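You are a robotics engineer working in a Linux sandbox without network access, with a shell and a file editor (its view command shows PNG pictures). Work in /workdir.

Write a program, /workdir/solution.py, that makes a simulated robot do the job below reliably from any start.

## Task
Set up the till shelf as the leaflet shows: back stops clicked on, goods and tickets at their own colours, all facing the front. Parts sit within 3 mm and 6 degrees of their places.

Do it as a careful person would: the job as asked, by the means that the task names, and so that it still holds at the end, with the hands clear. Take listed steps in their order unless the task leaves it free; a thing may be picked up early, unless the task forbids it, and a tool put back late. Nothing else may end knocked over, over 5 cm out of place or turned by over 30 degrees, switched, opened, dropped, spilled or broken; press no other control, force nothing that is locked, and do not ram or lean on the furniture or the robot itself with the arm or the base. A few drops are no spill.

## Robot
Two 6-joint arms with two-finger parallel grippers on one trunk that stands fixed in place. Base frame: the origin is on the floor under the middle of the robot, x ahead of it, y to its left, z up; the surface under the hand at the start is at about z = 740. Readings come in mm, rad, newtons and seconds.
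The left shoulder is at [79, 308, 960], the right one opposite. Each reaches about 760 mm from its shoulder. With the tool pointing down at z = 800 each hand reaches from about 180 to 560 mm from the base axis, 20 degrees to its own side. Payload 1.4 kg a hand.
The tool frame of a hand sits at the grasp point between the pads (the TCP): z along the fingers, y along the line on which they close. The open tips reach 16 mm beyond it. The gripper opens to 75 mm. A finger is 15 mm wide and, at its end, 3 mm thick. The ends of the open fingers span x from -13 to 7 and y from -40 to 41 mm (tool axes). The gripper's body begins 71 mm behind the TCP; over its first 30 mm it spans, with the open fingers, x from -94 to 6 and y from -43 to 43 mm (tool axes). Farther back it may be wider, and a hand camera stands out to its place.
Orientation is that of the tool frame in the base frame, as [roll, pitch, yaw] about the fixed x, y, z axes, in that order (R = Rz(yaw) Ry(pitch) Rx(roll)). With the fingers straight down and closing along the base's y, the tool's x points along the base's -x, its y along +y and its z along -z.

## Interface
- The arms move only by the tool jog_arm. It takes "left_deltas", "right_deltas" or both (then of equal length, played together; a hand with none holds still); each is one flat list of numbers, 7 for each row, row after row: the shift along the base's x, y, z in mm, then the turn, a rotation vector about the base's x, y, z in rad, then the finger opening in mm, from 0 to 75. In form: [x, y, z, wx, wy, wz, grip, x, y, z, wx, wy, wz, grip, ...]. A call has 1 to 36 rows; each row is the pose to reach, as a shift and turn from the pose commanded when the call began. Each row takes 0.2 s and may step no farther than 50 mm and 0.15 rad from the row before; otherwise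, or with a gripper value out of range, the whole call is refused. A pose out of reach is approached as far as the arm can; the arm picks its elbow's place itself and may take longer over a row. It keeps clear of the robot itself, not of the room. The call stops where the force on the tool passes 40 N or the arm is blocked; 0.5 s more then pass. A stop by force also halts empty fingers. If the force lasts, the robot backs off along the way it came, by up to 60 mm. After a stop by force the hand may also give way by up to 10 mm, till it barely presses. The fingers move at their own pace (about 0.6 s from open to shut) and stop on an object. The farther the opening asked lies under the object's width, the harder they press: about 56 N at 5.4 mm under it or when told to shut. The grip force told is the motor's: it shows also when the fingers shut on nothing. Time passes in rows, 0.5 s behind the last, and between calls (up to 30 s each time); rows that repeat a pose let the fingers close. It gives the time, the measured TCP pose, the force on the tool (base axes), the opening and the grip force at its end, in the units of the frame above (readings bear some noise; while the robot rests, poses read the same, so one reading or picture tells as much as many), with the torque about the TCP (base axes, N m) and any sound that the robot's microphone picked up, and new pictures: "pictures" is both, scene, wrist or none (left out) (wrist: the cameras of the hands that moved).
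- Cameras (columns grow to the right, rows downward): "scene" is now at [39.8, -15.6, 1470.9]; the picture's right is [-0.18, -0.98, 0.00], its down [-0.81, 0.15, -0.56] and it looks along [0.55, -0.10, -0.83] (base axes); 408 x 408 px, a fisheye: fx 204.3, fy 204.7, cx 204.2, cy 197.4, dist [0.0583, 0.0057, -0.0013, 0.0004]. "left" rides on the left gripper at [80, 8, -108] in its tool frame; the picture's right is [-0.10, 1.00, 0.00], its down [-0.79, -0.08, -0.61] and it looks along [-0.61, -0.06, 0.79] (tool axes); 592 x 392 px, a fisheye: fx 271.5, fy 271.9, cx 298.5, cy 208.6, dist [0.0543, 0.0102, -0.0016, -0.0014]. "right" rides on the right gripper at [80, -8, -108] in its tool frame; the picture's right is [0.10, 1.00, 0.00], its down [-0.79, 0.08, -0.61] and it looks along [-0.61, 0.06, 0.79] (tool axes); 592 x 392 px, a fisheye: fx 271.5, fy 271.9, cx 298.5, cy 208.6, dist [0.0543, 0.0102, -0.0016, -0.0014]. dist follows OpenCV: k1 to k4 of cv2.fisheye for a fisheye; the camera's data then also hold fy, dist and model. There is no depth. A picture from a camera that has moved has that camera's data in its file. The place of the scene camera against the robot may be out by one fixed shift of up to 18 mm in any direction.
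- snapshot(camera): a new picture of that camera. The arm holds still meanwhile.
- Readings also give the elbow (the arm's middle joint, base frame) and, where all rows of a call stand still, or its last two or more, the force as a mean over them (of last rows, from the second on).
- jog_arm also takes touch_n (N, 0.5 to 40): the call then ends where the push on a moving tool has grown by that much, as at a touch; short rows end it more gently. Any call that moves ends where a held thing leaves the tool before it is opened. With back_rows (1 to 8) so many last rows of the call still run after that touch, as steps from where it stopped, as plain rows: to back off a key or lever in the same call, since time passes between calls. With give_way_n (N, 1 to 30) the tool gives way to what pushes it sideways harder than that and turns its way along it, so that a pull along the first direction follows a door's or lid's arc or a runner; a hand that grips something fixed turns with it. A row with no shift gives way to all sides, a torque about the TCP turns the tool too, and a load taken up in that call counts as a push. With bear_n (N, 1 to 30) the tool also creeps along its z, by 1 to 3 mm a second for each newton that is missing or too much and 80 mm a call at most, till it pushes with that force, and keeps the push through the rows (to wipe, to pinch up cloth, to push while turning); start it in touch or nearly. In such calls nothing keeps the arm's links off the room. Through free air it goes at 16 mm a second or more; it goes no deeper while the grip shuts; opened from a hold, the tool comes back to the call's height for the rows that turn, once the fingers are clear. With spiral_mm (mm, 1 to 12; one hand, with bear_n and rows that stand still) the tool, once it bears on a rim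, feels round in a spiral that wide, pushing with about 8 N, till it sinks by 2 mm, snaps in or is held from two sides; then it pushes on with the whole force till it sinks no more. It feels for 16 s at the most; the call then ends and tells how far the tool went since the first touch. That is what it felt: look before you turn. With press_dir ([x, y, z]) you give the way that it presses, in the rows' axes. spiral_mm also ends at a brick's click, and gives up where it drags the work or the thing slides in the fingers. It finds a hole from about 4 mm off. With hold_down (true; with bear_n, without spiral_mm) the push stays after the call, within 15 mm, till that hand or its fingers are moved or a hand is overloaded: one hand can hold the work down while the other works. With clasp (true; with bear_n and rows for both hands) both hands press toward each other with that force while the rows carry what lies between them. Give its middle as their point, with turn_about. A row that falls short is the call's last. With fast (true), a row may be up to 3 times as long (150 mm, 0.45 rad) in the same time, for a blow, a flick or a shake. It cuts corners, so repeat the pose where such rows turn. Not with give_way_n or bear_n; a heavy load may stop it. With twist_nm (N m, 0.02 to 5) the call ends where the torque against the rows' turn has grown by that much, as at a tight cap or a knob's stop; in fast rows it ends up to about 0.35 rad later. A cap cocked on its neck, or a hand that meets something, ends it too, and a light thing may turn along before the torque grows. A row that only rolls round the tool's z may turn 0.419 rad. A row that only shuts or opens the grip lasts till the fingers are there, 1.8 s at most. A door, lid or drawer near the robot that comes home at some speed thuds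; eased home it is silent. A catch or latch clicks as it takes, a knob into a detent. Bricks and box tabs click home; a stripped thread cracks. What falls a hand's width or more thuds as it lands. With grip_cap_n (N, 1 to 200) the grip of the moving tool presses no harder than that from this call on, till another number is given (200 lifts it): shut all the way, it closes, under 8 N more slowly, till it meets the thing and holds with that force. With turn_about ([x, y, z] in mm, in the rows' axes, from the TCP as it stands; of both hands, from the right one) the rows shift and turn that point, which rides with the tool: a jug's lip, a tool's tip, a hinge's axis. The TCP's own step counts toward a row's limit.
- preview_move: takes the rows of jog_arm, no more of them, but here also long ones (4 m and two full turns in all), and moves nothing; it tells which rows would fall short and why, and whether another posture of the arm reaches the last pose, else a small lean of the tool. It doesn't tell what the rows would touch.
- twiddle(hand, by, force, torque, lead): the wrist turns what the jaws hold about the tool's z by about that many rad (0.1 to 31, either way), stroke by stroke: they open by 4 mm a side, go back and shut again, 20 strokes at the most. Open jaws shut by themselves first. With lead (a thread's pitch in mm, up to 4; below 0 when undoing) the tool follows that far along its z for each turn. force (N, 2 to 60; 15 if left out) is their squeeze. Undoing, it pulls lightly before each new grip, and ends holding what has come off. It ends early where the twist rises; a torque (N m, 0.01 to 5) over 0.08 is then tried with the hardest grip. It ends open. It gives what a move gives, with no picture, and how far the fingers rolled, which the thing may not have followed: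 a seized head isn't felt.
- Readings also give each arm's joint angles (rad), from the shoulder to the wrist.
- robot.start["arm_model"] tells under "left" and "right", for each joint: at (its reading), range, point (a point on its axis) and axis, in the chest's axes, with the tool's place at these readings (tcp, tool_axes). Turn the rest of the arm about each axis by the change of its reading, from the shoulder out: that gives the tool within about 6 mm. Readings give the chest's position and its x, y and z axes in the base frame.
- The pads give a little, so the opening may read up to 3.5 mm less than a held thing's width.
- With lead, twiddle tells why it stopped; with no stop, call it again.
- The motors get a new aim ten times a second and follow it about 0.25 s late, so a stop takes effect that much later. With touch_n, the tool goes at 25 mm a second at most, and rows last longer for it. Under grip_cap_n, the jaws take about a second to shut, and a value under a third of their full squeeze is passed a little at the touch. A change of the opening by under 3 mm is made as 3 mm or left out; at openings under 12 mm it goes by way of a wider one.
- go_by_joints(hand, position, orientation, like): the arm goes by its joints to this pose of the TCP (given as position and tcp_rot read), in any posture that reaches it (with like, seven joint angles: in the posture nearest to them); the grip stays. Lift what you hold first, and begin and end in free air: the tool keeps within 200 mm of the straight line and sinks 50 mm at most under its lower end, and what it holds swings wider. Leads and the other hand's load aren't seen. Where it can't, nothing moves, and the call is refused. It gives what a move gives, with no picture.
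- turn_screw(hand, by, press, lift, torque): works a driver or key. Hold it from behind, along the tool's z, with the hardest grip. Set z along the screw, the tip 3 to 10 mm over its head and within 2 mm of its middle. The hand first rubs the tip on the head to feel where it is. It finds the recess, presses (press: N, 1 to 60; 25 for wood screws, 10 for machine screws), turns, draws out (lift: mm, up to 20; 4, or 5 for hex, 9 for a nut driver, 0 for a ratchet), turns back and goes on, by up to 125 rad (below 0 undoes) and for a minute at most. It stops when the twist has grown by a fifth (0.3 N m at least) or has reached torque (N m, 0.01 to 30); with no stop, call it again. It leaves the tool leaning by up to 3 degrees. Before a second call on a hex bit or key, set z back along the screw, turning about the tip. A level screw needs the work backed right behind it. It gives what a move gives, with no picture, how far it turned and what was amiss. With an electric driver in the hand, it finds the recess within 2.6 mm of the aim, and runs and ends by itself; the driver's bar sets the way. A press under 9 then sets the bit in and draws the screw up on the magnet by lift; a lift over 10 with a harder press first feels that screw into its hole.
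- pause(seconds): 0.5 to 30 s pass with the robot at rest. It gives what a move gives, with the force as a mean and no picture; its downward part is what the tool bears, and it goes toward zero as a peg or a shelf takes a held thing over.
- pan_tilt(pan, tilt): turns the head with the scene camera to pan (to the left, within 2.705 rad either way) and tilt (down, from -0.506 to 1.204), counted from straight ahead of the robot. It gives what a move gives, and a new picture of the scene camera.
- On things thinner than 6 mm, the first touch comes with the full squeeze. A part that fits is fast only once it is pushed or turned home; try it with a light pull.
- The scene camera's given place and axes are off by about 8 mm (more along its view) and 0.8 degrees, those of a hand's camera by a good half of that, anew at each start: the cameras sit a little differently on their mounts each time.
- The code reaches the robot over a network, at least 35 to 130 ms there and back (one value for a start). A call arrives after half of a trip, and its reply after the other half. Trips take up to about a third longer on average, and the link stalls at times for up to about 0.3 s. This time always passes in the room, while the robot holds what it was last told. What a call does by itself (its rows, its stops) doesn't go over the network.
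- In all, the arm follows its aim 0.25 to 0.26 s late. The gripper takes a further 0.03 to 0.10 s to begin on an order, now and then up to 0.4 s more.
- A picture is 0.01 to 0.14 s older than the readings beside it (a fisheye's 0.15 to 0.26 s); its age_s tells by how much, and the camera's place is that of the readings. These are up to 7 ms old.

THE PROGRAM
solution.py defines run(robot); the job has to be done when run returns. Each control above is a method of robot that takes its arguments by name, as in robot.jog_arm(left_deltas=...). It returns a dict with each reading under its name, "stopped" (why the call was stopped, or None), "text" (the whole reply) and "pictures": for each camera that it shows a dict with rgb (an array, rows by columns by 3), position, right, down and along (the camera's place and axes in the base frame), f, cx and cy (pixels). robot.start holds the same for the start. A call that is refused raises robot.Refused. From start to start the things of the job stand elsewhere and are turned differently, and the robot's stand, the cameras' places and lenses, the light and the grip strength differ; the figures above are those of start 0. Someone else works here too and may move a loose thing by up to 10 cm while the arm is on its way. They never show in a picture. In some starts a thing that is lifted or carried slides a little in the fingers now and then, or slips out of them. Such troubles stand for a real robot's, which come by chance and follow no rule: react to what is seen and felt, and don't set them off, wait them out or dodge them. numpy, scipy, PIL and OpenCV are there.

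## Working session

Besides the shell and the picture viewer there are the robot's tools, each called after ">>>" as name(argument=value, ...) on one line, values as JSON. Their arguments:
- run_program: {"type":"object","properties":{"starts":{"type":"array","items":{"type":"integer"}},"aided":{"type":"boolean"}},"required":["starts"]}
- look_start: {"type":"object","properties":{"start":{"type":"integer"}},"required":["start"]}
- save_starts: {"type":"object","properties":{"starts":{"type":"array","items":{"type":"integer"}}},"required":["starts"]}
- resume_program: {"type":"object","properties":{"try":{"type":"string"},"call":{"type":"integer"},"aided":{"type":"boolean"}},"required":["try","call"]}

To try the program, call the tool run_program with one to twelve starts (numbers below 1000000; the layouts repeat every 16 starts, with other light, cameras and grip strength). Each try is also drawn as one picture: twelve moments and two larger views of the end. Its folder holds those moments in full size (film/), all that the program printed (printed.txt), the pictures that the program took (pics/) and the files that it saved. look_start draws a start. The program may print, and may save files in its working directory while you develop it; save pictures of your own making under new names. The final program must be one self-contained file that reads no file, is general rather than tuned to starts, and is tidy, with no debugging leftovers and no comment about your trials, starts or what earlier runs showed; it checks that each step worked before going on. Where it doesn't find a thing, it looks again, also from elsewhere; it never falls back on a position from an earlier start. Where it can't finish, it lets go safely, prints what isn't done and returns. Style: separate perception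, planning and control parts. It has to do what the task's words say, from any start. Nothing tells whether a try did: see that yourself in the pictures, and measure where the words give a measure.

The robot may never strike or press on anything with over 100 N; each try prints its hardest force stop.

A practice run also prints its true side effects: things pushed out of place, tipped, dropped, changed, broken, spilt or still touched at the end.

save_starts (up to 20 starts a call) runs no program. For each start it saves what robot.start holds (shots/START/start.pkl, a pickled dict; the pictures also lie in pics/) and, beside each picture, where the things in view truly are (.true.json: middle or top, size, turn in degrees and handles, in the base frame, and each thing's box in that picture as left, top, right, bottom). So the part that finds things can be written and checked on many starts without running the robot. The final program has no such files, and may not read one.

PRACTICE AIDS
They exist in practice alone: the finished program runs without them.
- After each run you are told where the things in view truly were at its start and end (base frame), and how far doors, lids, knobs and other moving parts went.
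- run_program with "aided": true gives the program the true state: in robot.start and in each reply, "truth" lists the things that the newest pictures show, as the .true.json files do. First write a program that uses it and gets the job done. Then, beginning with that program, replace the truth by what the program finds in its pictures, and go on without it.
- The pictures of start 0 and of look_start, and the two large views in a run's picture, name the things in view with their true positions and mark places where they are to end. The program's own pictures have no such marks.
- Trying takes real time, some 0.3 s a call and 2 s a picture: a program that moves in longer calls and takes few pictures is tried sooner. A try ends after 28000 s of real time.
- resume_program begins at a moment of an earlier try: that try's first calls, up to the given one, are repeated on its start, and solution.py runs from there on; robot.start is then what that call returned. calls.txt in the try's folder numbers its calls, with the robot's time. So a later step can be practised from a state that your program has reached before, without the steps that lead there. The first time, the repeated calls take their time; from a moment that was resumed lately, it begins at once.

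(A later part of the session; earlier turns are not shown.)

```bash
cd /workdir && cat src/g_job.py
```

```text
# ======================================================================================
# The job
# ======================================================================================

GATE_HOVER, GATE_EXCESS = 5.0, 4.0
PROBES = ((0, 0), (0, 0), (-1, 0), (1, 0), (0, 1), (0, -1))
CLICK_FORCES = (17, 21, 24, 27)
HEAD_POSES = ((0.2, 0.95), (0.55, 0.95), (-0.25, 0.95))
SWEEP_POINTS = ((560, -330), (560, -80), (560, 150), (560, 380), (500, 620))
ROUNDS, TRIES_EACH_ROUND, SETBACKS_ALLOWED = 5, 3, 25


def weighting(axes, leeway, way=None):
    """Weighs a twist by the leeway in a part's axes. With a way down, the miss counts where that way ends."""
    weights = np.kron(np.eye(2), axes[:3, :3].T)
    if way is not None:
        weights[:2, 2] += weights[:2, :3] @ (way + UP)
    return weights / np.reshape(leeway, (6, 1))


class Job:
    def __init__(self, robot):
        self.robot = robot
        self.arms = {side: Arm(robot, side) for side in SIGN}
        self.models = [arm.model for arm in self.arms.values()]
        self.bench, self.steps, self.goals, self.upset, self.setbacks = None, [], [], False, 0

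    # ---- getting about

    def room(self, arm):
        return Room([thing for thing in self.bench.things if thing is not arm.load], arm.model)

    def go(self, arm, joints):
        for other in self.arms.values():
            if other is not arm:
                self.park(other)
        self.route(arm, joints)

    def route(self, arm, joints):
        vias = plan_route(arm.model, self.room(arm), arm.joints, joints, arm.balls())
        log('route', arm, vias)  # dev
        if vias is None:
            raise Setback('there is no clear route')
        arm.travel(vias)

    def park(self, arm):
        if not arm.parked:
            self.route(arm, PARKED[arm.side])
            arm.parked = True

    def withdraw(self, arm):
        """Takes the open hand straight away from what is between its fingers."""
        _, away = way_out(arm.model, self.room(arm), arm.tool(), round(arm.asked_opening))
        arm.slide([shifted(arm.tool(), STANDOFF * unit(UP - arm.tool()[:3, 2])) if away is None else away])

    def favourite(self):
        return next((arm.model for arm in self.arms.values() if not arm.parked), None)

    # ---- looking

    def look(self, arm, focus=None):
        return self.bench.look(arm, arm.picture(), focus)

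    def look_down(self, arm, point, focus=None, swing=0.0):
        self.go(arm, vantage(arm.model, point, swing=swing))
        return self.look(arm, focus)

    def scene_picture(self, pan, tilt):
        self.robot.pan_tilt(pan=pan, tilt=tilt)
        self.robot.pause(seconds=0.5)
        return Picture(self.robot.snapshot(camera='scene')['pictures']['scene'])

    def survey(self):
        """Looks over the desk with the scene camera till the shelf and all parts are found."""
        for head in HEAD_POSES:
            if self.bench and not self.bench.missing(self.goals):
                break
            picture = self.scene_picture(*head)
            if self.bench is None:
                place, score = find_shelf(picture)
                if score < 0.45:
                    continue
                self.bench = Bench(picture, place)
                self.steps = leaflet(self.bench.shelf.place)
                self.goals = sum(self.steps, [])
            self.bench.search(self.bench.scene_view(picture), self.bench.missing(self.goals))
        log('survey', self)  # dev

    def calibrate(self, arm):
        for swing in (0.0, 0.2, -0.2):
            if not arm.model.calibrated:
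                self.look_down(arm, self.bench.shelf.place[:3, 3], swing=swing)
        if not arm.model.calibrated:
            raise Setback(f'the {arm.side} camera does not find the shelf')

    def spare_parts(self, kinds):
        placed = [goal.part for goal in self.goals]
        return [part for part in self.bench.parts if part.kind in kinds and part not in placed]

    def sweep(self, kind):
        """Looks over the desk with the hand cameras till a part of this kind is found."""
        for x, y in SWEEP_POINTS:
            if not self.spare_parts([kind]):
                arm = self.arms['left' if y > 0 else 'right']
                self.calibrate(arm)
                self.bench.search(self.look_down(arm, np.array([x, y, DESK_Z])), [kind])

    def lose(self, part):
        self.bench.forget(part)
        for goal in self.goals:
            if goal.part is part:
                goal.part = None

    # ---- taking a part

    def choose(self, goal):
        """The part for a goal, with an eye on the goals that draw on the same parts."""
        if goal.part:
            return goal.part
        self.sweep(goal.kind)
        parts = self.spare_parts([goal.kind])
        if not parts:
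            raise Setback(f'no {goal.kind.name} is to be found')
        if len(parts) == 1:
            return parts[0]
        kinds = [other.kind for step in self.steps if goal in step for other in step]
        pending = [other for other in self.goals if other.kind in kinds and not other.part and other is not goal]
        return choose_part(self.models, self.bench.things, self.spare_parts(kinds), [goal] + pending)[1]

    def approach(self, part, goal):
        """Brings a hand close to a part, with the part in sight."""
        seen = False
        for _ in range(6):
            transfer = plan_transfer(self.models, self.bench.things, part, goal, self.favourite())
            if transfer is None:
                raise Setback(f'the {part.name} cannot be brought there')
            log('plan', transfer)  # dev
            arm = self.arms[transfer.arm.side]
            if not arm.model.calibrated:
                self.calibrate(arm)
                continue
            if seen and distance_between(arm.tool(), transfer.standoff) < 45:
                return arm, transfer
            arm.asked_opening = part.kind.opening
            self.go(arm, arm.model.reach(transfer.standoff)[0])
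            seen = self.look(arm, part).shows(part)
            if not seen and not self.look_down(arm, part.place[:3, 3], part).shows(part):
                self.lose(part)
                raise Setback(f'the {part.name} is not where it was')
        raise Setback(f'the {part.name} cannot be approached')

    def pick(self, arm, transfer):
        part = transfer.part
        weights = weighting(part.place, (2 if part.kind.stands else 1, 2, 2, 2 * DEG, 5 * DEG, 2 * DEG))
        arm.slide([transfer.standoff] * (distance_between(arm.tool(), transfer.standoff) > 15)
                  + [part.place @ transfer.grasp])
        self.look(arm, part)
        if distance_between(arm.tool(), part.place @ transfer.grasp) > 35:
            raise Setback(f'the {part.name} has been moved')
        arm.settle(part.place @ transfer.grasp, (0, 0, 0), weights, 4)
        arm.take(part)
        for goal in self.goals:
            if goal.part is part:
                goal.part = None
                return self.lift(arm, goal)
        arm.slide([shifted(arm.tool(), LIFT * UP)])

    # ---- setting a part down

    def lift(self, arm, goal):
        """Takes the held part straight up out of a goal."""
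        arm.weight = arm.load.kind.weight
        rise = goal.hover[2] - goal.offset_of(arm.load)[2]
        if rise > 5:
            arm.slide([shifted(arm.tool(), rise * UP)])

    def watch(self, arm):
        """Looks at the held part, which turns in the fingers if it is pushed onto a rim."""
        grip = arm.grip
        self.look(arm)
        if norm(difference(arm.grip, grip)[3:]) > 4 * DEG:
            raise Setback(f'the {arm.load.name} has turned in the fingers')

    def line_up(self, arm, passage, leeway):
        """Brings the held part to where a plunge takes it through a passage."""
        way = arm.plunge_way(passage[:3, 3])
        weights = weighting(passage, np.insert(leeway, 2, 3.0), way)
        for attempt in range(4):
            tool = shifted(passage, -GATE_HOVER * way) @ inverse(arm.grip)
            if np.abs(arm.model.exactly(tool) - arm.joints).max() > 0.06:
                arm.slide([tool])
            if not arm.settle(tool, arm.grip[:3, 3], weights) and attempt > 0:
                return
            self.watch(arm)

    def pass_gate(self, arm, goal, gate, scatter):
        """Takes the held part through a gate. If it sticks, tries again to the sides, as far out as the scatter."""
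        part = arm.load
        for probe in scatter * np.array(PROBES):
            if not can_place(arm.model, self.room(arm), goal, arm.grip):
                raise Setback(f'the {part.name} has slid too far in the fingers')
            self.line_up(arm, goal.at(gate.offset + np.r_[gate.leeway[:2] * probe, 0]), gate.leeway)
            log('offset', 'lined', goal, part)  # dev
            for shake in (False, True, True):
                arm.plunge(part.place[:3, 3], gate.left(part.kind, goal.offset_of(part)) + GATE_EXCESS, shake)
                log('offset', 'plunged', goal, part)  # dev
                self.watch(arm)
                log('offset', 'seen', goal, part)  # dev
                offset = goal.offset_of(part)
                aside = (np.abs(offset[:2] - gate.offset[:2]) - gate.leeway[:2]).max()
                if gate.left(part.kind, offset) < 0:
                    if gate is goal.gates[-1] and aside > 2:
                        raise Setback(f'the {part.name} has gone down beside its place')
                    return
                if aside > 1.2:
                    break
        raise Setback(f'the {part.name} does not go in')

    def seat(self, arm, goal):
        """Brings a part that is through its gates to the bottom, and pushes it home."""
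        part = arm.load
        if goal.offset_of(part)[2] > 2 or part.kind is DIVIDER_KIND:
            arm.slide([goal.seat @ inverse(arm.grip)], 6)
        if goal.clicks:
            for force in CLICK_FORCES:
                arm.press(force)
                if arm.heard_click:
                    return
            raise Setback(f'the {part.name} does not click on')
        if goal.push:
            arm.press(goal.push)
        self.look(arm)
        log('offset', 'seated', goal, part)  # dev
        offset = goal.offset_of(part)
        if goal in self.goals and (norm(offset[:2]) > 3 or offset[2] > 7):
            raise Setback(f'the {part.name} does not sit right')

    def lower(self, arm, goal):
        """Takes the held part to a goal and down into it."""
        for scatter in (1, 2, 3):
            try:
                self.go(arm, arm.model.reach(goal.at(goal.hover) @ inverse(arm.grip))[0])
                self.look(arm)
                if goal in self.goals and goal.kind is GOODS_KINDS[BLUE]:
                    goal.gates[0].offset[1] = mouth(goal, [other.part for other in self.steps[0]])
                    log('mouth', goal.gates[0].offset, [_truth(other.part) for other in self.steps[0]])  # dev
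                for gate in goal.gates:
                    self.pass_gate(arm, goal, gate, scatter)
                return self.seat(arm, goal)
            except Setback as setback:
                log('RETRY', setback)  # dev
                if not arm.holds():
                    raise
                if goal.clicks and arm.heard_click:
                    return
                self.lift(arm, goal)
                if scatter == 3 or not can_place(arm.model, self.room(arm), goal, arm.grip):
                    raise setback

    def put(self, arm, goal):
        """Sets the held part into a goal, lets it go, and checks that it stays there."""
        part = arm.load
        self.lower(arm, goal)
        arm.let_go(part.kind.release)
        goal.part, goal.done = part, goal.clicks
        part.place = goal.settled(part)
        part.expect(part.kind.play, part.place)
        self.withdraw(arm)
        goal.viewpoint = arm, arm.joints
        if goal in self.goals:
            return self.check(goal)
        self.look(arm, part)
        part.expect(*((SPREAD_STANDING,) if part.kind.stands else (SPREAD_RACKED, part.place)))

    def check(self, goal):
        """Looks at a part from where the hand left it, and in doubt from above."""
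        part, (arm, joints) = goal.part, goal.viewpoint
        if arm.joints is not joints:
            self.go(arm, joints)
        seen = self.look(arm, part).shows(part)
        log('offset', 'left', goal, part)  # dev
        if not goal.clicks and (not seen or part.kind.stands and not goal.met_by(part)):
            seen = self.look_down(arm, part.place[:3, 3], part).shows(part)
            log('offset', 'again', goal, part)  # dev
        goal.done = goal.clicks or seen and goal.met_by(part)
        if not goal.done:
            raise Setback(f'the {part.name} has not stayed in its place')
        part.expect(part.kind.play, goal.settled(part))

    def check_tickets(self, step):
        """A ticket that is let go a little off the upright sinks slowly to one side of its pocket."""
        tickets = [goal for goal in step if goal.kind in TICKET_KINDS.values()]
        if tickets:
            self.robot.pause(seconds=30)
        for goal in tickets[::-1]:
            self.check(goal)

    # ---- the whole

    def set_aside(self, arm):
        """Puts the held part back in its rack or on the desk. Failing that, lets it down where it is."""
        part = arm.load
        for rest in itertools.islice(plan_rests(arm.model, self.bench.things, part, arm.grip), 2):
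            try:
                return self.put(arm, rest)
            except Setback:
                if not arm.holds():
                    raise
        tools = [shifted(arm.tool(), -drop * UP) for drop in range(0, 400, 2)]
        arm.slide([tools[np.argmax(self.room(arm).clearance(tools, arm.balls()) < 1)]])
        arm.let_go(part.kind.release)
        self.lose(part)
        self.withdraw(arm)

    def recover(self):
        """Frees the hands, takes them out of the way, and looks for what has been lost."""
        for arm in self.arms.values():
            if arm.holds():
                self.set_aside(arm)
            elif arm.load:
                self.lose(arm.load)
                arm.let_go(arm.load.kind.opening)
            elif self.room(arm).clearance([arm.tool()], arm.balls())[0] < 20:
                self.withdraw(arm)
        if self.bench.missing(self.goals):
            self.clear_hands()
            self.survey()

    def attempt(self, name, step, *arguments):
        """Does a step, after making good the last setback. Tells whether that went well."""
        try:
            if self.upset:
                self.recover()
            self.upset = False
            step(*arguments)
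        except (Setback, self.robot.Refused) as setback:
            log('SETBACK', setback)  # dev
            print(f'{name}: {setback}')
            self.upset, self.setbacks = True, self.setbacks + 1
        return not self.upset

    def carry(self, goal):
        arm, transfer = self.approach(self.choose(goal), goal)
        self.pick(arm, transfer)
        self.put(arm, transfer.goal)

    def clear_hands(self):
        for arm in self.arms.values():
            self.park(arm)

    def complete(self, step):
        """Works on a step of the leaflet, and tells whether all its goals are met."""
        for _ in range(ROUNDS):
            for goal, _ in itertools.product(step, range(TRIES_EACH_ROUND)):
                if not goal.done and self.setbacks < SETBACKS_ALLOWED:
                    self.attempt(goal.name, self.carry, goal)
            if all(goal.done for goal in step) and self.attempt('second look', self.check_tickets, step):
                return True
        return False

    def do(self):
        for arm in self.arms.values():
            arm.jump(PARKED[arm.side])
            arm.parked = True
        self.survey()
        if self.bench is None:
            return print('Nothing is done: the shelf was not found.')
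        for step in self.steps:
            step = [goal for goal in step if not skipped(goal)]  # dev
            if not self.complete(step):
                break
        for _ in range(3):
            if self.attempt('clearing the hands', self.clear_hands):
                break
        undone = [goal.name for goal in self.goals if not goal.done]
        undone = [goal.name for goal in self.goals if not goal.done and not skipped(goal)]  # dev
        print('Not done: ' + ', '.join(undone) if undone else 'The shelf is set up.')


def run(robot):
    Job(robot).do()
```

```bash
cd /workdir && cat src/b_models2.py src/f_control.py
```

```text
# ======================================================================================
# The leaflet: what goes where, in which order, and how each part is handled
# ======================================================================================

SHIFT_ALLOWED, TURN_ALLOWED = 2.6, 4.5 * DEG
# How far the place of a thing may be off: x, y, z, roll, pitch, yaw.
SPREAD_GUESSED = np.array([8, 8, 0.05, 0.01 * DEG, 0.01 * DEG, 20 * DEG])
SPREAD_STANDING = np.array([2.5, 2.5, 0.05, 0.01 * DEG, 0.01 * DEG, 4 * DEG])
SPREAD_RACKED = np.array([1.0, 1.0, 0.2, 1.0 * DEG, 0.8 * DEG, 0.7 * DEG])
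SPREAD_SHELVED = np.array([1.3, 1.3, 0.1, 0.1 * DEG, 0.1 * DEG, 2 * DEG])
SPREAD_SLOTTED = np.array([0.8, 0.4, 0.1, 4 * DEG, 0.1 * DEG, 0.3 * DEG])
SPREAD_POCKETED = np.array([0.25, 0.5, 0.1, 0.3 * DEG, 6 * DEG, 0.7 * DEG])
SPREAD_ADRIFT = np.array([1.5, 1.5, 1.5, 1.5 * DEG, 2 * DEG, 2.5 * DEG])
SPREAD_HELD = np.array([0.9, 0.4, 0.8, 0.6 * DEG, 2.0 * DEG, 0.8 * DEG])
SPREAD_SLIPPED = np.array([3.0, 0.4, 3.0, 0.6 * DEG, 5 * DEG, 1.0 * DEG])


class Kind:
    """A kind of part. The fingers close along its y, with a point of their pads at the point where it is held.
    The openings are those for taking it and for letting it go. In its place it has some play, and may lean."""

    def __init__(self, name, model, hold, width, openings, squeeze, weight, yaws=(0,), tilts=(10, 86),
                 pad=(0.7, 0, 8), play=SPREAD_SHELVED, lean=3.0):
        self.name, self.model, self.skin = name, model, skin(model)
        self.hold, self.pad = np.array(hold, float), np.array(pad, float)
        self.width, (self.opening, self.release), self.squeeze = width, openings, squeeze
        self.weight, self.yaws, self.tilts = weight, np.array(yaws) * DEG, np.arange(*tilts, 5) * DEG
        self.play, self.lean, self.stands = play, lean * DEG, play is SPREAD_SHELVED


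CAP_YAWS = (0, -12, 12, -24, 24, -36, 36)
DIVIDER_KIND = Kind('divider', DIVIDER, (-22, 0, 41), 3.0, (26, 18), 200, 0.25, play=SPREAD_SLOTTED, lean=8)
STOP_KIND = Kind('back stop', BACK_STOP, (-10, 0, 62), 39.8, (62, 44), 200, 0.15)
GOODS_KINDS = {
    BLUE: Kind('blue box', GOODS[BLUE], (17.1, 0, 108), 49.8, (72, 62), 22, 0.3),
    GREEN: Kind('green bottle', GOODS[GREEN], (0, 0, 115), 23.9, (54, 40), 45, 1.0, CAP_YAWS),
    PINK: Kind('pink bottle', GOODS[PINK], (0, 0, 111), 28.1, (58, 44), 45, 1.0, CAP_YAWS),
}
TICKET_KINDS = {colour: Kind(COLOUR_NAMES[colour] + ' ticket', TICKETS[colour], (3.5, 0, 28), 48.0, (64, 66), 35, 0.0,
                             tilts=(38, 54), pad=(-5.4, 0, 16), play=SPREAD_POCKETED, lean=2.4)
                for colour in (BLUE, GREEN, PINK)}


class Gate:
    """A narrow spot on a part's way down: its offset from the place, the leeway in x, y, roll, pitch and yaw,
    and how far the part has to sink to be through. With no depth, the gate is the floor."""

    def __init__(self, offset, leeway, depth=None):
        self.offset, self.depth = np.array(offset, float), depth
        self.leeway = np.array(leeway) * [1, 1, DEG, DEG, DEG]

    def left(self, kind, offset):
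        """How far a part with this offset has yet to sink till all of its foot is through, or touches the floor."""
        if self.depth is None:
            return offset[2] - 1.2
        return offset[2] + np.abs(offset[[4, 3]] * kind.model.high[0, :2]).max() - self.offset[2] + self.depth


class Goal:
    """A place for a part, with the offset from which it is lowered through its gates, and the push and the roll
    with which it is seated."""

    def __init__(self, name, kind, place, hover, gates, push=3.0, roll=0.0, clicks=False):
        self.name, self.kind, self.place, self.hover = name, kind, place, np.array(hover, float)
        self.gates, self.push, self.clicks = gates, push, clicks
        self.seat = place @ pose((0, 0, -0.5 if push else 0), turn((roll, 0, 0)))
        self.part, self.done, self.viewpoint = None, False, None

    def at(self, offset):
        return self.place @ pose(offset)

    def offset_of(self, part):
        """The twist by which a part's foot is off, in the goal's axes."""
        return difference(inverse(self.place) @ part.place, pose())

    def met_by(self, part):
        offset = self.offset_of(part)
        return norm(offset[:3]) < SHIFT_ALLOWED and norm(offset[3:5]) < part.kind.lean and abs(offset[5]) < TURN_ALLOWED

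    def settled(self, part):
        """Where a part that is let go here comes to rest."""
        offset = self.offset_of(part) * part.kind.stands
        return self.place @ upright(offset[0], offset[1], 0, offset[5])


def goods_goal(shelf, colour, row):
    """Two goods share the room between the back stop and the comb evenly."""
    kind, depth = GOODS_KINDS[colour], 2 * GOODS[colour].high[0, 0]
    back = PEG_X[colour] - STOP_SOCKET_X + STOP_FRONT_X
    gap = (back + COMB_X - 2 * depth) / 3
    x = back - gap - depth / 2 - (row == 'front') * (gap + depth)
    outward = {PINK: 1, BLUE: 0, GREEN: -1}[colour]
    leeway = (2.5, 1.5, 1.2, 2, 2.5) if outward else (2.5, 0.9, 1.2, 2, 1.5)
    gates = [Gate((-5, 5 * outward, DIVIDER_HEIGHT), leeway, 2)]
    if outward:
        gates.append(Gate((-4, -0.7 * outward, WALL_TOP_Z - FLOOR_Z), (2.5, 0.8, 1.2, 2, 2.5), 2))
    if row == 'front':
        gates.append(Gate((1.1, 0, COMB_TOP_Z - FLOOR_Z), (0.9, 2, 1.5, 1, 1.5), 2.5))
    gates.append(Gate((0, 0, 0), (0.9, 1.1, 1.5, 1, 2.5)))
    return Goal(f'{row} {kind.name}', kind, shelf @ pose((x, LANE_Y[colour], FLOOR_Z)), (-16, 7 * outward, 76), gates)


def leaflet(shelf):
    """The leaflet's steps, each as a list of goals. The dividers have play in their slots, and are let go
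    leaning outward so that they leave the middle lane open."""
    dividers = [Goal(f'{side} divider', DIVIDER_KIND, shelf @ pose((0, y, FLOOR_Z)), (0, 0, 34),
                     [Gate((0, 0, LIP_TOP_Z - FLOOR_Z), (0.7, 0.8, 1.8, 1.6, 0.5), 1.5)], 4.0, roll * DEG)
                for side, y, roll in (('right', DIVIDER_Y[1], 2.5), ('left', DIVIDER_Y[0], -2.5))]
    stops = [Goal(f'back stop of the {COLOUR_NAMES[colour]} lane', STOP_KIND,
                  shelf @ pose((PEG_X[colour] - STOP_SOCKET_X, LANE_Y[colour], FLOOR_Z)), (0, 0, 68),
                  [Gate((0, 0, PEG_HEIGHT), (0.6, 0.6, 1.2, 1.2, 1.5), 1.3)], clicks=True)
             for colour in (GREEN, BLUE, PINK)]
    rear, front = ([goods_goal(shelf, colour, row) for colour in GOODS_KINDS] for row in ('rear', 'front'))
    tickets = [Goal(kind.name, kind, shelf @ pose((POCKET_X, LANE_Y[colour], POCKET_FLOOR_Z)), (-8, 0, 28),
                    [Gate((-0.5, 0, POCKET_TOP_Z - POCKET_FLOOR_Z), (0.9, 0.8, 1.4, 2, 1.4), 3.5)], 0.0)
               for colour, kind in TICKET_KINDS.items()]
    return [dividers, stops, rear, front, tickets]


def mouth(goal, dividers):
    """How far to the side of a goal the middle between the dividers' upper edges is."""
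    return np.mean([apply(inverse(goal.place) @ divider.place, DIVIDER_HEIGHT * UP)[1] for divider in dividers])


def resting_goal(kind, x, y, yaw):
    """A spot on the desk where a part is set down to be taken anew."""
    return Goal('desk', kind, upright(x, y, DESK_Z, yaw), (0, 0, 22),
                [Gate((0, 0, 0), (6, 6, 2, 2, 6))], 2.0)


def rack_goal(kind, slot):
    """A slot of a rack, where a part is put back."""
    gate = (Gate((0, 0, 20), (1, 0.8, 1.8, 1.6, 0.7), 4) if kind is DIVIDER_KIND
            else Gate((0, 0, 11), (0.9, 0.8, 1.4, 2, 1.4), 3.5))
    return Goal('rack', kind, slot, (0, 0, 34), [gate], 0.0)
# ======================================================================================
# Control: soft joints with friction
# ======================================================================================

STIFFNESS = np.array([80.0, 80.0, 80.0, 10.0, 10.0, 10.0]) * 1000
# By how much a joint's aim leads it: to bear the arm, at rest, and on top of that while it slides.
SAG = np.array([0.0, -3.8, -3.0, -1.2, 0.0, 0.0]) / 1000
REST_LEAD = SAG + np.array([2.0, 0.0, 0.0, 0.0, 4.0, 4.0]) / 1000
FRICTION = np.array([7.0, 1.6, 9.8, 12.3, 14.0, 13.0]) / 1000
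FRICTION_BY_LEVER = np.array([0.0, 0.051, 0.022, 0.045, 0.0, 0.0]) / 1000
# A pulse of two rows moves a joint once its lead is so many times the friction.
PULSE_THRESHOLD = np.array([1.7, 1.41, 1.28, 1.14, 1.17, 1.12])
PULSE_GAIN = np.array([0.6, 1.1, 1.05, 0.78, 0.62, 0.61])
PULSE_SCATTER = np.array([2.2, 6.5, 5.0, 3.0, 1.6, 1.7]) / 1000
KICK, PLUNGE_STEP, LIGHT_TOUCH = 0.018, 0.03, 1.0
SHAKE = np.array([(0, 0, 0, 1, 0, 0), (0, 0, 0, 0, 1, 0), (0, 0, 0, -1, 0, 0), (0, 0, 0, 0, -1, 0)] * 2)
JOINTS = np.arange(6)
JOINT_SETS = [list(chosen) for size in range(1, 7) for chosen in itertools.combinations(JOINTS, size)]
# Paces in mm for each row.
TRAVEL_PACE, NEAR_PACE, CREEP_PACE, PACE_CHANGE = 42.0, 16.0, 3.0, 11.0


class Setback(Exception):
    """A step did not work."""


def rows_along(arm, joints, paces):
    """Joint angles for each row along a line through these, speeding up and slowing down gently."""
    tools = [arm.tool(angles) for angles in joints]
    lengths = np.maximum([distance_between(a, b) for a, b in zip(tools, tools[1:])],
                         np.maximum(200 * np.abs(np.diff(joints, axis=0)).max(1), 1e-3))
    marks = np.r_[0, np.cumsum(lengths)]
    gone = np.linspace(0, marks[-1], int(marks[-1] / 2) + 3)
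    limit = np.array(paces, float)[np.clip(np.searchsorted(marks, gone) - 1, 0, len(paces) - 1)]
    headings = unit(np.diff(np.array(tools)[:, :3, 3], axis=0))
    straightness = np.r_[-1, np.sum(headings[1:] * headings[:-1], 1), -1]
    for mark, share in zip(marks, (0.5 + straightness / 2) ** 2):
        corner = np.argmin(np.abs(gone - mark))
        limit[corner] = min(limit[corner], CREEP_PACE + share * TRAVEL_PACE)
    limit = np.sqrt((limit ** 2 + 2 * PACE_CHANGE * np.abs(gone[:, None] - gone)).min(1))
    times = np.r_[0, np.cumsum(2 * np.diff(gone) / (limit[1:] + limit[:-1]))]
    gone = np.interp(np.linspace(0, times[-1], int(np.ceil(times[-1])) + 1), times, gone)
    return np.array([np.interp(gone, marks, column) for column in np.transpose(joints)]).T


class Arm:
    """Moves one arm by aims for its joints that make up for their friction and for the load."""

    def __init__(self, robot, side):
        self.robot, self.side = robot, side
        picture = Picture(robot.start['pictures'][side])
        self.model = ArmModel(side, measure_mount(picture, side, robot.start[side + '_opening']))
        self.sliding_trim, self.pulse_trim = np.zeros((2, 6)), np.zeros((2, 6))
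        self.joints = self.command = self.load = self.grip = self.first_grip = None
        self.asked_opening, self.held_opening, self.weight = 75.0, 0.0, 0.0
        self.parked = self.heard_click = False
        self._read(robot.start)

    def _read(self, reply):
        sign = SIGN[self.side]
        self.read_tool = pose(reply[self.side + '_position'],
                              Rotation.from_euler('xyz', reply[self.side + '_tcp_rot']).as_matrix())
        angles = np.delete(reply[self.side + '_joint angles'], 2) - [0, 0, 0, 0, np.pi / 2, 0]
        joints = (angles * [-sign, 1, 1, 1, sign, -sign] + joints_for(self.side, self.read_tool, np.inf)[0]) / 2
        if self.joints is not None:
            self.model.wander(joints - self.joints)
        self.joints, self.opening = joints, reply[self.side + '_opening']
        self.heard_click |= bool(re.search('heard:.*(snap|click)', reply['text']))
        if self.load:
            self.load.place = self.tool() @ self.grip

    def tool(self):
        return self.model.tool(self.joints)

    def balls(self):
        return loaded_balls(self.load.kind, self.grip) if self.load else hand_balls(round(self.asked_opening))

    def picture(self):
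        return Picture(self.robot.snapshot(camera=self.side)['pictures'][self.side])

    def jump(self, joints):
        """Lets the robot take the arm to a posture through free air."""
        tool, sign = tool_at(self.side, joints), SIGN[self.side]
        like = np.insert(joints * [-sign, 1, 1, 1, sign, -sign] + [0, 0, 0, 0, np.pi / 2, 0], 2, 0)
        self._read(self.robot.go_by_joints(hand=self.side, position=tool[:3, 3].tolist(), like=like.tolist(),
                                           orientation=Rotation.from_matrix(tool[:3, :3]).as_euler('xyz').tolist()))
        self.command = tool

    def _rows(self, tools):
        """The rows for these poses, with more between them where a step is too long even for a fast row."""
        rows = [np.zeros(6)]
        for tool in tools:
            step = difference(tool, self.command) - rows[-1]
            count = int(max(norm(step[:3]) / 140, norm(step[3:]) / 0.42)) + 1
            rows += list(np.linspace(rows[-1], rows[-1] + step, count + 1)[1:])
        steps = np.diff(rows, axis=0)
        fast = np.linalg.norm(steps[:, :3], axis=1).max() > 49 or np.linalg.norm(steps[:, 3:], axis=1).max() > 0.147
        return [float(value) for row in rows[1:] for value in (*row, self.asked_opening)], bool(fast)

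    def _send(self, aims, fast=False):
        self.parked = False
        for first in range(0, len(aims), 33):
            tools = [tool_at(self.side, aim) for aim in aims[first:first + 33]]
            rows, long_steps = self._rows(tools)
            reply = self.robot.jog_arm(**{self.side + '_deltas': rows}, fast=fast or long_steps)
            self._read(reply)
            self.command = self.read_tool if reply['stopped'] or 'now the measured' in reply['text'] else tools[-1]
            log('send', self, aims, reply)  # dev
            if reply['stopped']:
                raise Setback(f'the {self.side} arm was stopped: {reply["stopped"]}')
            if self.load and not self.holds():
                raise Setback(f'the {self.load.name} has slipped out of the fingers')

    def _bearing(self, joints, upward):
        """The lead that gives an upward force at the held part."""
        if not upward:
            return np.zeros(6)
        point = apply(self.model.tool(joints) @ self.grip, self.load.model.centre)
        return upward * self.model.rates(joints, point)[2] / STIFFNESS

    def _friction(self, joints):
        """The lead that each joint's friction takes up. It grows with the hand's lever about the joint."""
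        tool, points, axes = linkage(self.side, joints)
        return FRICTION + FRICTION_BY_LEVER * np.abs(np.cross(axes, (tool[:3, 3] + points[5]) / 2 - points)[:, 2])

    def _sliding(self, joints, heading):
        """The aim that keeps the joints sliding, each in its heading of -1, 0 or 1, through this posture."""
        lead = SAG + heading * self._friction(joints) + self.sliding_trim[(heading > 0).astype(int), JOINTS]
        return joints + np.where(heading == 0, REST_LEAD, lead) + self._bearing(joints, self.weight)

    def _rest(self, joints):
        return self._sliding(joints, np.zeros(6))

    def follow(self, vias, paces):
        """Goes along straight lines in joint space through the vias."""
        joints = rows_along(self.model, [self.joints] + list(vias), paces)
        aims, heading, held = [], np.zeros(6, int), joints[0]
        for index in range(1, len(joints)):
            ahead = joints[min(index + 1, len(joints) - 1)] - held
            moving = np.abs(ahead) > 0.003
            heading = np.where(moving, np.sign(ahead), heading).astype(int)
            held = np.where(moving, joints[index], held)
            aims.append(self._sliding(joints[index], heading))
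        self._send(aims + [aims[-1], self._rest(joints[-1])])
        log('follow', self, joints, heading)  # dev
        if norm(self.model.tool(joints[-1])[:3, 3] - self.tool()[:3, 3]) > 25:
            self._send([self._rest(self.joints)], fast=True)
            raise Setback(f'the {self.side} arm is held up')
        slid = np.abs(joints[-1] - joints[max(len(joints) - 5, 0)]) > 0.015
        return np.where(slid, heading, 0), joints[-1] - self.joints

    def travel(self, vias):
        """Goes through free air, and learns from how far the joints fell short."""
        heading, short = self.follow(vias, [TRAVEL_PACE] * len(vias))
        self.sliding_trim[(heading > 0).astype(int), JOINTS] += 0.15 * np.clip(short, -0.015, 0.015) * (heading != 0)

    def slide(self, tools, pace=NEAR_PACE):
        """Moves the tool along straight lines through these poses."""
        vias, start = [], self.tool()
        for end in tools:
            shares = np.linspace(0, 1, int(distance_between(end, start) / 12) + 2)[1:]
            vias += [self.model.exactly(nudged(start, share * difference(end, start))) for share in shares]
            start = end
        self.follow(vias, [pace] * len(vias))

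    def pulse(self, change):
        """Moves joints by small angles with a short push, which their friction makes stick."""
        before, way = self.joints, (change > 0).astype(int)
        lead = SAG + np.sign(change) * PULSE_THRESHOLD * self._friction(before) + self.pulse_trim[way, JOINTS]
        lead = np.where(change == 0, REST_LEAD, lead + change / PULSE_GAIN)
        aim = before + lead + self._bearing(before, self.weight)
        self._send([aim, aim, self._rest(before + change)], fast=True)
        log('pulse', self, change, self.joints - before, lead)  # dev
        if np.abs(change).max() < 0.05:
            short = np.clip((before + change - self.joints) / PULSE_GAIN, -0.01, 0.01)
            self.pulse_trim[way, JOINTS] += 0.3 * short * (change != 0)
            self.pulse_trim = np.clip(self.pulse_trim, -0.012, 0.012)

    def miss(self, target, point, weights):
        """The weighted twist that is left to bring the tool to the target, at a point that rides with it."""
        twist = difference(target @ pose(point), self.tool() @ pose(point))
        return weights @ twist

    def settle(self, target, point, weights, tries=6):
        """Pulses the joints that help most till the weighted miss is under one. Tells whether anything moved."""
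        for attempt in range(tries):
            miss = self.miss(target, point, weights)
            log('settle', self, miss)  # dev
            if np.abs(miss).max() < 1:
                return attempt > 0
            rates = weights @ self.model.rates(self.joints, apply(self.tool(), point))
            sway, options = np.sum(rates ** 2, 0), []
            for chosen in JOINT_SETS:
                columns, change = rates[:, chosen], np.zeros(6)
                change[chosen] = np.linalg.solve(columns.T @ columns + np.diag(0.04 * sway[chosen]), columns.T @ miss)
                scatter = sway[chosen] @ (PULSE_SCATTER[chosen] ** 2 + 0.04 * change[chosen] ** 2)
                options.append((np.sum((miss - rates @ change) ** 2) + 0.5 * scatter, change))
            left, change = min(options, key=lambda option: option[0])
            if left > miss @ miss:
                return attempt > 0
            self.pulse(change)
        return True

    def plunge_way(self, point):
        """The shift of a point for each mm that the shoulder alone lowers it."""
        rates = self.model.rates(self.joints, point)[:3, 1]
        return rates / -rates[2]

    def plunge(self, point, depth, shake=False):
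        """Lowers a point by the shoulder alone, so that it goes a known way. A shaking wrist helps it past a rim."""
        shoulder_only = np.eye(6)[1] * np.sign(depth)
        angle = abs(depth / self.model.rates(self.joints, point)[2, 1])
        aim = self._sliding(self.joints + angle * shoulder_only, shoulder_only)
        ramp = [aim + lead * shoulder_only for lead in np.arange(KICK, -angle + KICK / 3, -PLUNGE_STEP)[::-1]]
        swings = SHAKE * (1.25 * self._friction(self.joints) + 0.01)
        before = self.joints  # dev
        self._send(ramp + list(aim + KICK / 2 * shoulder_only + swings) * shake + [aim, aim], fast=True)
        log('pulse', self, angle * shoulder_only, self.joints - before, aim - before)  # dev

    def press(self, force):
        """Pushes the held part straight down on what it rests on, then eases off to a light touch."""
        self.weight = 0.0
        pushes = list(np.linspace(0, force, int(force / 5) + 2)[1:])
        leads = [self._bearing(self.joints, -push) for push in pushes + [force] + pushes[-2::-2] + [LIGHT_TOUCH]]
        friction = self._friction(self.joints)
        aims = [self.joints + SAG + lead + np.clip(lead, -friction, friction) for lead in leads]
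        self._send(aims[:-1] + [self.joints + SAG + leads[-1]])

    def set_opening(self, opening, **options):
        """Moves the fingers while the arm stays where it is."""
        self.asked_opening = float(opening)
        rows = [0, 0, 0, 0, 0, 0, self.asked_opening]
        reply = self.robot.jog_arm(**{self.side + '_deltas': rows}, **options)
        self._read(reply)
        log('grip', self, reply)  # dev

    def take(self, part):
        """Closes the fingers on a part, which lines it up with them."""
        kind = part.kind
        self.set_opening(0, grip_cap_n=kind.squeeze)
        if not max(kind.width - 4.5, 1.0) < self.opening < kind.width + 2.5:
            self.set_opening(kind.opening)
            raise Setback(f'the fingers missed the {part.name}')
        hold, closing = inverse(self.tool()) @ part.place @ pose(kind.hold), np.array([0, 1, 0])
        hold[1, 3] = 0
        across = hold[:3, 1] if len(kind.yaws) == 1 else unit(np.cross(hold[:3, 2], np.cross(closing, hold[:3, 2])))
        hold[:3, :3] = turn(np.cross(across, closing)) @ hold[:3, :3]
        self.grip = self.first_grip = hold @ pose(-kind.hold)
        self.load, self.weight, self.held_opening, self.heard_click = part, kind.weight, self.opening, False

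    def holds(self):
        return self.load is not None and self.opening > max(self.held_opening - 4, 1.0)

    def let_go(self, opening):
        self.load, self.weight = None, 0.0
        self.set_opening(opening)
```

```bash
cd /workdir && cat src/b_models.py src/e_planning.py
```

```text
# ======================================================================================
# Models of the things. Each has its origin under its middle and its front toward -x.
# ======================================================================================

WHITE, DARK, PINK, BLUE, GREEN, ORANGE, WOOD, SLATE, PALE = range(9)
UNKNOWN, MASKED = -1, -2
COLOUR_NAMES = {PINK: 'pink', BLUE: 'blue', GREEN: 'green'}

DESK_Z = 740.0
FLOOR_Z = 23.8
COMB_X, COMB_TOP_Z = 74.8, 37.7
LIP_X, LIP_TOP_Z = 84.4, 41.9
WALL_Y, WALL_TOP_Z = 103.3, 68.8
POCKET_X, POCKET_FLOOR_Z, POCKET_TOP_Z = -92.3, 8.0, 19.9
PEG_HEIGHT = 10.0
LANE_Y = {PINK: 76.9, BLUE: 7.0, GREEN: -69.9}
PEG_X = {PINK: 41.8, BLUE: 13.8, GREEN: 17.7}
DIVIDER_Y, DIVIDER_HEIGHT = (49.0, -35.0), 55.0
RACK_Z = 8.0
DIVIDER_RACK_Y = (157.0, 203.0)
TICKET_RACK_X, TICKET_RACK_Y = (-75.0, -15.0, 45.0), 275.0
STOP_FRONT_X, STOP_SOCKET_X = -11.4, 1.3


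def shelf_model():
    solids = [Solid(block((-86.7, 86.7), (-106.6, 106.6), (2.3, FLOOR_Z)), WHITE),
              Solid(block((-97.9, -86.7), (-106.6, 106.6), (2.3, POCKET_FLOOR_Z)), ORANGE)]
    for side in (-1, 1):
        comb = (side * COMB_X, side * LIP_X)
        solids += [Solid(block((-86.7, 86.7), (side * WALL_Y, side * 106.6), (FLOOR_Z, WALL_TOP_Z)), WHITE),
                   Solid(block((side * LIP_X, side * 86.7), (-WALL_Y, WALL_Y), (FLOOR_Z, LIP_TOP_Z)), WHITE)]
        solids += [Solid(block(comb, (y - 5.15, y + 5.15), (FLOOR_Z, 33.5))
                         + block(comb, (y - 3.4, y + 3.4), (COMB_TOP_Z,)), WHITE) for y in 14.0 * np.arange(-7, 8)]
    for colour, stripe in ((PINK, (49.5, 102.3)), (BLUE, (-33.2, 46.9)), (GREEN, (-102.3, -35.8))):
        x, y = PEG_X[colour], LANE_Y[colour]
        solids += [Solid(block((-COMB_X, COMB_X), stripe, (FLOOR_Z - 1, FLOOR_Z + 0.1)), colour),
                   Solid(block((x - 6, x + 6), (y - 6, y + 6), (FLOOR_Z, FLOOR_Z + PEG_HEIGHT)), SLATE)]
        for side in (-1, 1):
            outer, length = POCKET_X + side * 5.6, (y - 28, y + 28)
            solids += [Solid(block((outer, POCKET_X + side * 2.0), length, (POCKET_FLOOR_Z, 17.5))
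                             + block((outer, POCKET_X + side * 4.4), length, (POCKET_TOP_Z,)), ORANGE),
                       Solid(block((POCKET_X - 4.4, POCKET_X + 4.4), (y + side * 24.5, y + side * 28),
                                   (POCKET_FLOOR_Z, 17.5))
                             + block((POCKET_X - 4.4, POCKET_X + 4.4), (y + side * 26.9, y + side * 28),
                                     (POCKET_TOP_Z - 0.05,)), ORANGE)]
    return Model(solids)


def racks_model():
    """The two wooden racks beside the shelf, in the shelf's frame."""
    shapes = [block((-95, 95), (141, 219), (0, RACK_Z)), block((-95, 58), (242, 308), (0, RACK_Z))]
    shapes += [block((-89.5, 89.5), (y - 7, y + 7), (RACK_Z, 28)) for y in DIVIDER_RACK_Y]
    shapes += [block((x - 7, x + 7), (244, 306), (RACK_Z, 19)) for x in TICKET_RACK_X]
    return Model([Solid(shape, WOOD, traced=False) for shape in shapes])


def ticket_model(colour):
    return Model([Solid(block((-1.5, 1.5), (-23.9, 23.9), (0.4, 41.7)), colour),
                  Solid(block((-1.6, -1.4), (-21.1, 21.1), (14.1, 28.4)), PALE)])


def bottle_model(colour, body, neck, cap, label):
    """Body and neck are (half depth, half width, top), the cap (radius, top), the label its two heights."""
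    return Model([Solid(ring(*body[:2], 0) + ring(*body) + ring(*neck), colour),
                  Solid(ring(cap[0], cap[0], neck[2]) + ring(cap[0], *cap), PALE),
                  Solid(front_arc(body[0] + 0.3, body[1] + 0.3, 54.5 * DEG, label), PALE)])


def finger_shapes(opening, padding=0.0):
    """The two fingers in the tool's frame, each as a tip and a root."""
    shapes = []
    for side in (-1, 1):
        tip, kink, root = (block((x0 - padding, x1 + padding),
                                 (side * (opening / 2 - padding), side * (opening / 2 + thick + padding)), (z,))
                           for x0, x1, thick, z in ((-5.4, 6.8, 2.74, 16 + padding), (-25.5, 6.8, 7.43, -10.8),
                                                    (-56.7, 7.3, 26.6, -58)))
        root[1] = (root[1][0], side * (opening / 2 + 12 + padding), -58)
        shapes += [tip + kink, kink + root]
    return shapes


SHELF, RACKS = shelf_model(), racks_model()
DIVIDER = Model([Solid(block((-83, 83), (-1.5, 1.5), (0, 28.5))
                       + block((-65.3, 65.3), (-1.5, 1.5), (DIVIDER_HEIGHT,)), SLATE)])
BACK_STOP = Model([Solid(block((STOP_FRONT_X, -8.6), (-19.95, 19.95), (0, 67.7)), ORANGE),
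                   Solid(block((-8.6, 11.2), (-10, 10), (0, 29.7)), ORANGE),
                   Solid(block((-8.6, 10.6), (-1.3, 1.3), (29.7,)) + block((-8.6,), (-1.3, 1.3), (51.4,)), ORANGE)])
GOODS = {
    PINK: bottle_model(PINK, (25.05, 25.05, 81.2), (13.9, 13.9, 97.6), (14.0, 121.6), (17.2, 67.6)),
    BLUE: Model([Solid(block((-17.95, 17.95), (-37.7, 37.7), (0, 91.3)), BLUE),
                 Solid(block((16.35, 17.95), (-24.7, 24.7), (91.3, 117.5)), BLUE),
                 Solid(block((-18.05, -17), (-30.5, 30.5), (17.4, 64.2)), PALE)]),
    GREEN: bottle_model(GREEN, (19.0, 31.4, 84.4), (11.9, 15.25, 102.0), (12.1, 124.6), (15.3, 72.0)),
}
TICKETS = {colour: ticket_model(colour) for colour in LANE_Y}
# ======================================================================================
# Planning: grasps and routes
# ======================================================================================

STAND = Model([Solid(block((-150, 178), (-480, 480), (DESK_Z, 905)), DARK)])
HAND_BALLS = np.vstack([np.c_[grid([-78, -44, -10], [-31, 0, 31], [-87]), np.full(9, 19)],
                        [(-44, 0, -125, 38), (-44, 0, -166, 44), (15, 0, -120, 16), (45, 0, -120, 18),
                         (80, 0, -108, 26), (92, 0, -124, 26)]])
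STANDOFF, LIFT, TRAVEL_MARGIN = 62.0, 30.0, 18.0
PARKED = {side: joints_for(side, pose((110, 510 * sign, 1030), tool_axes(76 * DEG * sign)))[0]
          for side, sign in SIGN.items()}


@functools.lru_cache(maxsize=None)
def hand_balls(opening):
    """The hand as balls (x, y, z, radius) in the tool's frame."""
    return np.vstack([skin(Model([Solid(shape, DARK) for shape in finger_shapes(opening)])), HAND_BALLS])


def loaded_balls(kind, grip):
    return np.vstack([hand_balls(kind.width), np.c_[apply(grip, kind.skin[:, :3]), kind.skin[:, 3]]])


class Room:
    """The desk, the robot's stand and the things on the desk, as obstacles."""

    def __init__(self, things, arm):
        self.obstacles = [(thing.model, inverse(thing.place)) for thing in things]
        self.obstacles.append((STAND, pose(-arm.errors[6:])))

    def clearance(self, tools, balls):
        """For each pose of the tool, the least gap around the balls, up to 30 mm."""
        tools = np.array(tools)
        centres = balls[:, :3] @ tools[:, :3, :3].transpose(0, 2, 1) + tools[:, None, :3, 3]
        radii = np.broadcast_to(balls[:, 3], centres.shape[:2])
        gaps = np.minimum(centres[..., 2] - DESK_Z - radii, 30)
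        corners = block(*np.c_[centres.min((0, 1)) - 75, centres.max((0, 1)) + 75])
        for model, to_model in self.obstacles:
            low, high, around = model.low.min(0), model.high.max(0), apply(to_model, corners)
            if np.all(around.min(0) < high) and np.all(around.max(0) > low):
                local = apply(to_model, centres)
                boxed = np.linalg.norm(np.maximum(np.maximum(low - local, local - high), 0), axis=2) - radii
                near = boxed <= np.maximum(gaps.min(1, keepdims=True), 0)
                if near.any():
                    gaps[near] = np.minimum(gaps[near], model.distance(local[near]) - radii[near])
        return gaps.min(1)


def tightness(gap):
    return np.inf if gap < -0.8 else max(10 - gap, 0) ** 2 / 4 + 10 * max(0.5 - gap, 0)


def way_out(arm, room, tool, opening):
    """The cost and the end of the best straight way on which the open hand leaves a pose, or comes to it."""
    best = np.inf, None
    for preference, share in enumerate((0.65, 1.0, 0.2)):
        back = unit((1 - share) * UP - share * tool[:3, 2])
        tools = [shifted(tool, back * length) for length in np.linspace(0, STANDOFF, 6)]
        if arm.reach(tools[-1])[1] >= 0:
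            gaps = room.clearance(tools, hand_balls(opening))
            cost = tightness(gaps.min()) + tightness(gaps[2:].min()) + preference
            if cost < best[0]:
                best = cost, tools[-1]
            if cost < preference + 1:
                break
    return best


class Transfer:
    """One way to bring a part to a goal: the arm, the tool's pose on the part, and where it comes from."""

    def __init__(self, arm, part, goal, grasp, standoff, cost):
        self.arm, self.part, self.goal, self.grasp, self.standoff, self.cost = arm, part, goal, grasp, standoff, cost


def plan_direct(arm, things, part, goal):
    """The best transfer by this arm with one grasp, or None."""
    kind, best = part.kind, None
    others = [thing for thing in things if thing is not part]
    before, after = Room(things, arm), Room(others + [Thing(kind.name, kind.model, goal.place)], arm)
    options = []
    for yaw, tilt in itertools.product(kind.yaws, kind.tilts):
        grasp = pose(kind.hold, tool_axes(yaw, tilt)) @ pose(-kind.pad)
        ends = [part.place @ grasp, shifted(part.place @ grasp, LIFT * UP), goal.place @ grasp,
                goal.at(goal.hover) @ grasp]
        spare = min(arm.reach(tool)[1] for tool in ends)
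        if spare >= 0 and not (goal.clicks and tilt > 46 * DEG):
            cost = (abs(tilt - 22 * DEG) / (5 * DEG) + (max(tilt - 38 * DEG, 0) / (5 * DEG)) ** 2
                    + abs(yaw) / (10 * DEG) + max(25 - spare, 0) ** 2 / 100)
            options.append((cost, grasp))
    for cost, grasp in sorted(options, key=lambda option: option[0]):
        if best and cost >= best.cost:
            break
        taking, standoff = way_out(arm, before, part.place @ grasp, kind.opening)
        if taking < np.inf:
            cost += taking + way_out(arm, after, goal.place @ grasp, kind.release)[0]
            if cost < (best.cost if best else np.inf):
                best = Transfer(arm, part, goal, grasp, standoff, cost)
    return best


def resting_spots(things, part, farthest=500):
    """Free spots on the near part of the desk, the nearest to the part first."""
    spots = grid(np.arange(350, farthest, 40.0), np.arange(-480, 721, 40.0), [DESK_Z + 10])
    for thing in things:
        if thing is not part:
            spots = spots[thing.model.distance(apply(inverse(thing.place), spots)) > part.model.radius + 20]
    return spots[np.argsort(np.linalg.norm(spots - part.place[:3, 3], axis=1)), :2]


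def cheapest(transfers):
    return min(filter(None, transfers), key=lambda transfer: transfer.cost, default=None)


def plan_transfer(arms, things, part, goal, favourite=None):
    """A transfer to the goal, or to a spot on the desk from which the goal can be reached, or None."""
    def best_of(things, part, goal):
        transfers = list(filter(None, (plan_direct(arm, things, part, goal) for arm in arms)))
        for transfer in transfers:
            transfer.cost += 6 * (favourite is not None and transfer.arm is not favourite)
        return cheapest(transfers)

    direct = best_of(things, part, goal)
    if direct:
        return direct
    relays, others = [], [thing for thing in things if thing is not part]
    spots = resting_spots(things, part)
    for spot in spots[np.argsort(np.linalg.norm(spots - (part.place[:2, 3] + goal.place[:2, 3]) / 2, axis=1))]:
        rest = resting_goal(part.kind, *spot, yaw_of(goal.place))
        rested = Part(part.kind, rest.place, None)
        second = best_of(others + [rested], rested, goal)
        first = second and best_of(things, part, rest)
        if first:
            first.cost += second.cost + 40
            relays.append(first)
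            if len(relays) == 6:
                break
    return cheapest(relays)


def choose_part(arms, things, parts, goals, limit=np.inf):
    """The least cost, if under the limit, of filling these goals in turn, and the part for the first of them."""
    if not goals:
        return 0.0, None
    goal, options, chosen = goals[0], [], None
    for part in parts:
        if part.kind is goal.kind:
            transfer = plan_transfer(arms, things, part, goal)
            options.append((transfer.cost if transfer else 500 + 100 * len(goals), part))
    for cost, part in sorted(options, key=lambda option: option[0]) or [(0.0, None)]:
        if cost < limit:
            after = [thing for thing in things if thing is not part] + [Thing(goal.name, goal.kind.model, goal.place)]
            cost += choose_part(arms, after, [other for other in parts if other is not part], goals[1:], limit - cost)[0]
            if cost < limit:
                limit, chosen = cost, part
    return (limit, chosen) if chosen or not options else (np.inf, None)


def can_place(arm, room, goal, grip):
    """Whether the arm reaches a goal with a part as it holds it, with room for the hand."""
    tool = goal.place @ inverse(grip)
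    return arm.reach(tool)[1] > -7 and room.clearance([tool], hand_balls(goal.kind.width))[0] > -2.5


def plan_rests(arm, things, part, grip):
    """Places where a held part can be set aside, the best first."""
    room = Room([thing for thing in things if thing is not part], arm)
    rests = [resting_goal(part.kind, *spot, yaw * DEG)
             for spot in resting_spots(things, part, 640) for yaw in (0, -25, 25)]
    if not part.kind.stands and can_place(arm, room, rack_goal(part.kind, part.home), grip):
        yield rack_goal(part.kind, part.home)
    for rest in rests:
        tools = [rest.at(offset) @ inverse(grip) for offset in ((0, 0, 0), rest.hover)]
        if min(arm.reach(tool)[1] for tool in tools) > 8 and room.clearance(tools, HAND_BALLS).min() > 20:
            yield rest


def sampled(arm, vias, spacing=11.0):
    """Poses of the tool along straight lines in joint space, and the way gone up to each."""
    tools = [arm.tool(vias[0])]
    for start, end in zip(vias, vias[1:]):
        count = int(max(distance_between(arm.tool(end), tools[-1]), 250 * np.abs(end - start).max()) / spacing) + 1
        tools += [arm.tool(joints) for joints in np.linspace(start, end, count + 1)[1:]]
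    return tools, np.r_[0, np.cumsum(np.linalg.norm(np.diff(np.array(tools)[:, :3, 3], axis=0), axis=1))]


def plan_route(arm, room, start, end, balls):
    """The vias in joint space of a short route that keeps clear of all things, or None."""
    first, last = arm.tool(start), arm.tool(end)
    first_gap, last_gap = room.clearance([first, last], balls)

    def shortfall(vias):
        tools, gone = sampled(arm, [start] + vias + [end])
        needed = np.minimum(np.minimum(first_gap + 0.25 * np.maximum(gone - 25, 0),
                                       last_gap + 0.25 * np.maximum(gone[-1] - gone - 25, 0)) - 1, TRAVEL_MARGIN)
        gaps = room.clearance(tools, balls)
        return (needed - gaps + 3 * np.maximum(np.minimum(needed, 2) - gaps, 0)).max()

    def raised(tool, rise, back=0.0):
        inward = unit((shoulder(arm.side) - tool[:3, 3]) * [1, 1, 0])
        return [arm.reach(shifted(tool, rise * UP + back * inward))[0]] if rise or back else []

    def length(vias):
        return np.linalg.norm(np.diff([arm.tool(joints)[:3, 3] for joints in [start] + vias + [end]], axis=0),
                              axis=1).sum() + 25 * len(vias)

    lowest = min((tool[2, :3] @ balls[:, :3].T + tool[2, 3] - balls[:, 3]).min() for tool in (first, last))
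    routes = [[]]
    for height in min(first[2, 3], last[2, 3]) - lowest + DESK_Z + np.array([70, 110, 150, 185, 230]):
        rises = [max(height - tool[2, 3], 0) for tool in (first, last)]
        for out, into in itertools.product((0, 1, 2), repeat=2):
            routes.append(raised(first, rises[0] * (out > 0), 70 * (out == 2))
                          + raised(last, rises[1] * (into > 0), 70 * (into == 2)))
    best, best_shortfall = None, np.inf
    for vias in sorted({np.array(vias).tobytes(): vias for vias in routes}.values(), key=length):
        lacking = shortfall(vias)
        if lacking < best_shortfall:
            best, best_shortfall = vias, lacking
        if lacking < 0.5:
            return vias + [end]
    chance = np.random.default_rng(0)
    for _ in range(150):
        vias = [np.clip(via + chance.normal(0, chance.choice([0, 0.05, 0.15]), 6), JOINT_LOW + [0, 0, 0.15, 0, 0, 0],
                        JOINT_HIGH) for via in (best if len(best) > 1 else np.linspace(start, end, 5)[1:-1])]
        lacking = shortfall(vias)
        if lacking < best_shortfall:
            best, best_shortfall = vias, lacking
        if best_shortfall < 1.5:
            break
    return best + [end] if best_shortfall < 7 else None


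def vantage(arm, point, height=225.0, swing=0.0):
    """Joint readings from which the hand camera looks down on a point."""
    away = point - shoulder(arm.side)
    yaw = np.arctan2(away[1], away[0]) + swing
    position = np.r_[point[:2] - 120 * np.array([np.cos(yaw), np.sin(yaw)]), DESK_Z + height]
    return arm.reach(pose(position, tool_axes(yaw, 15 * DEG)))[0]
```

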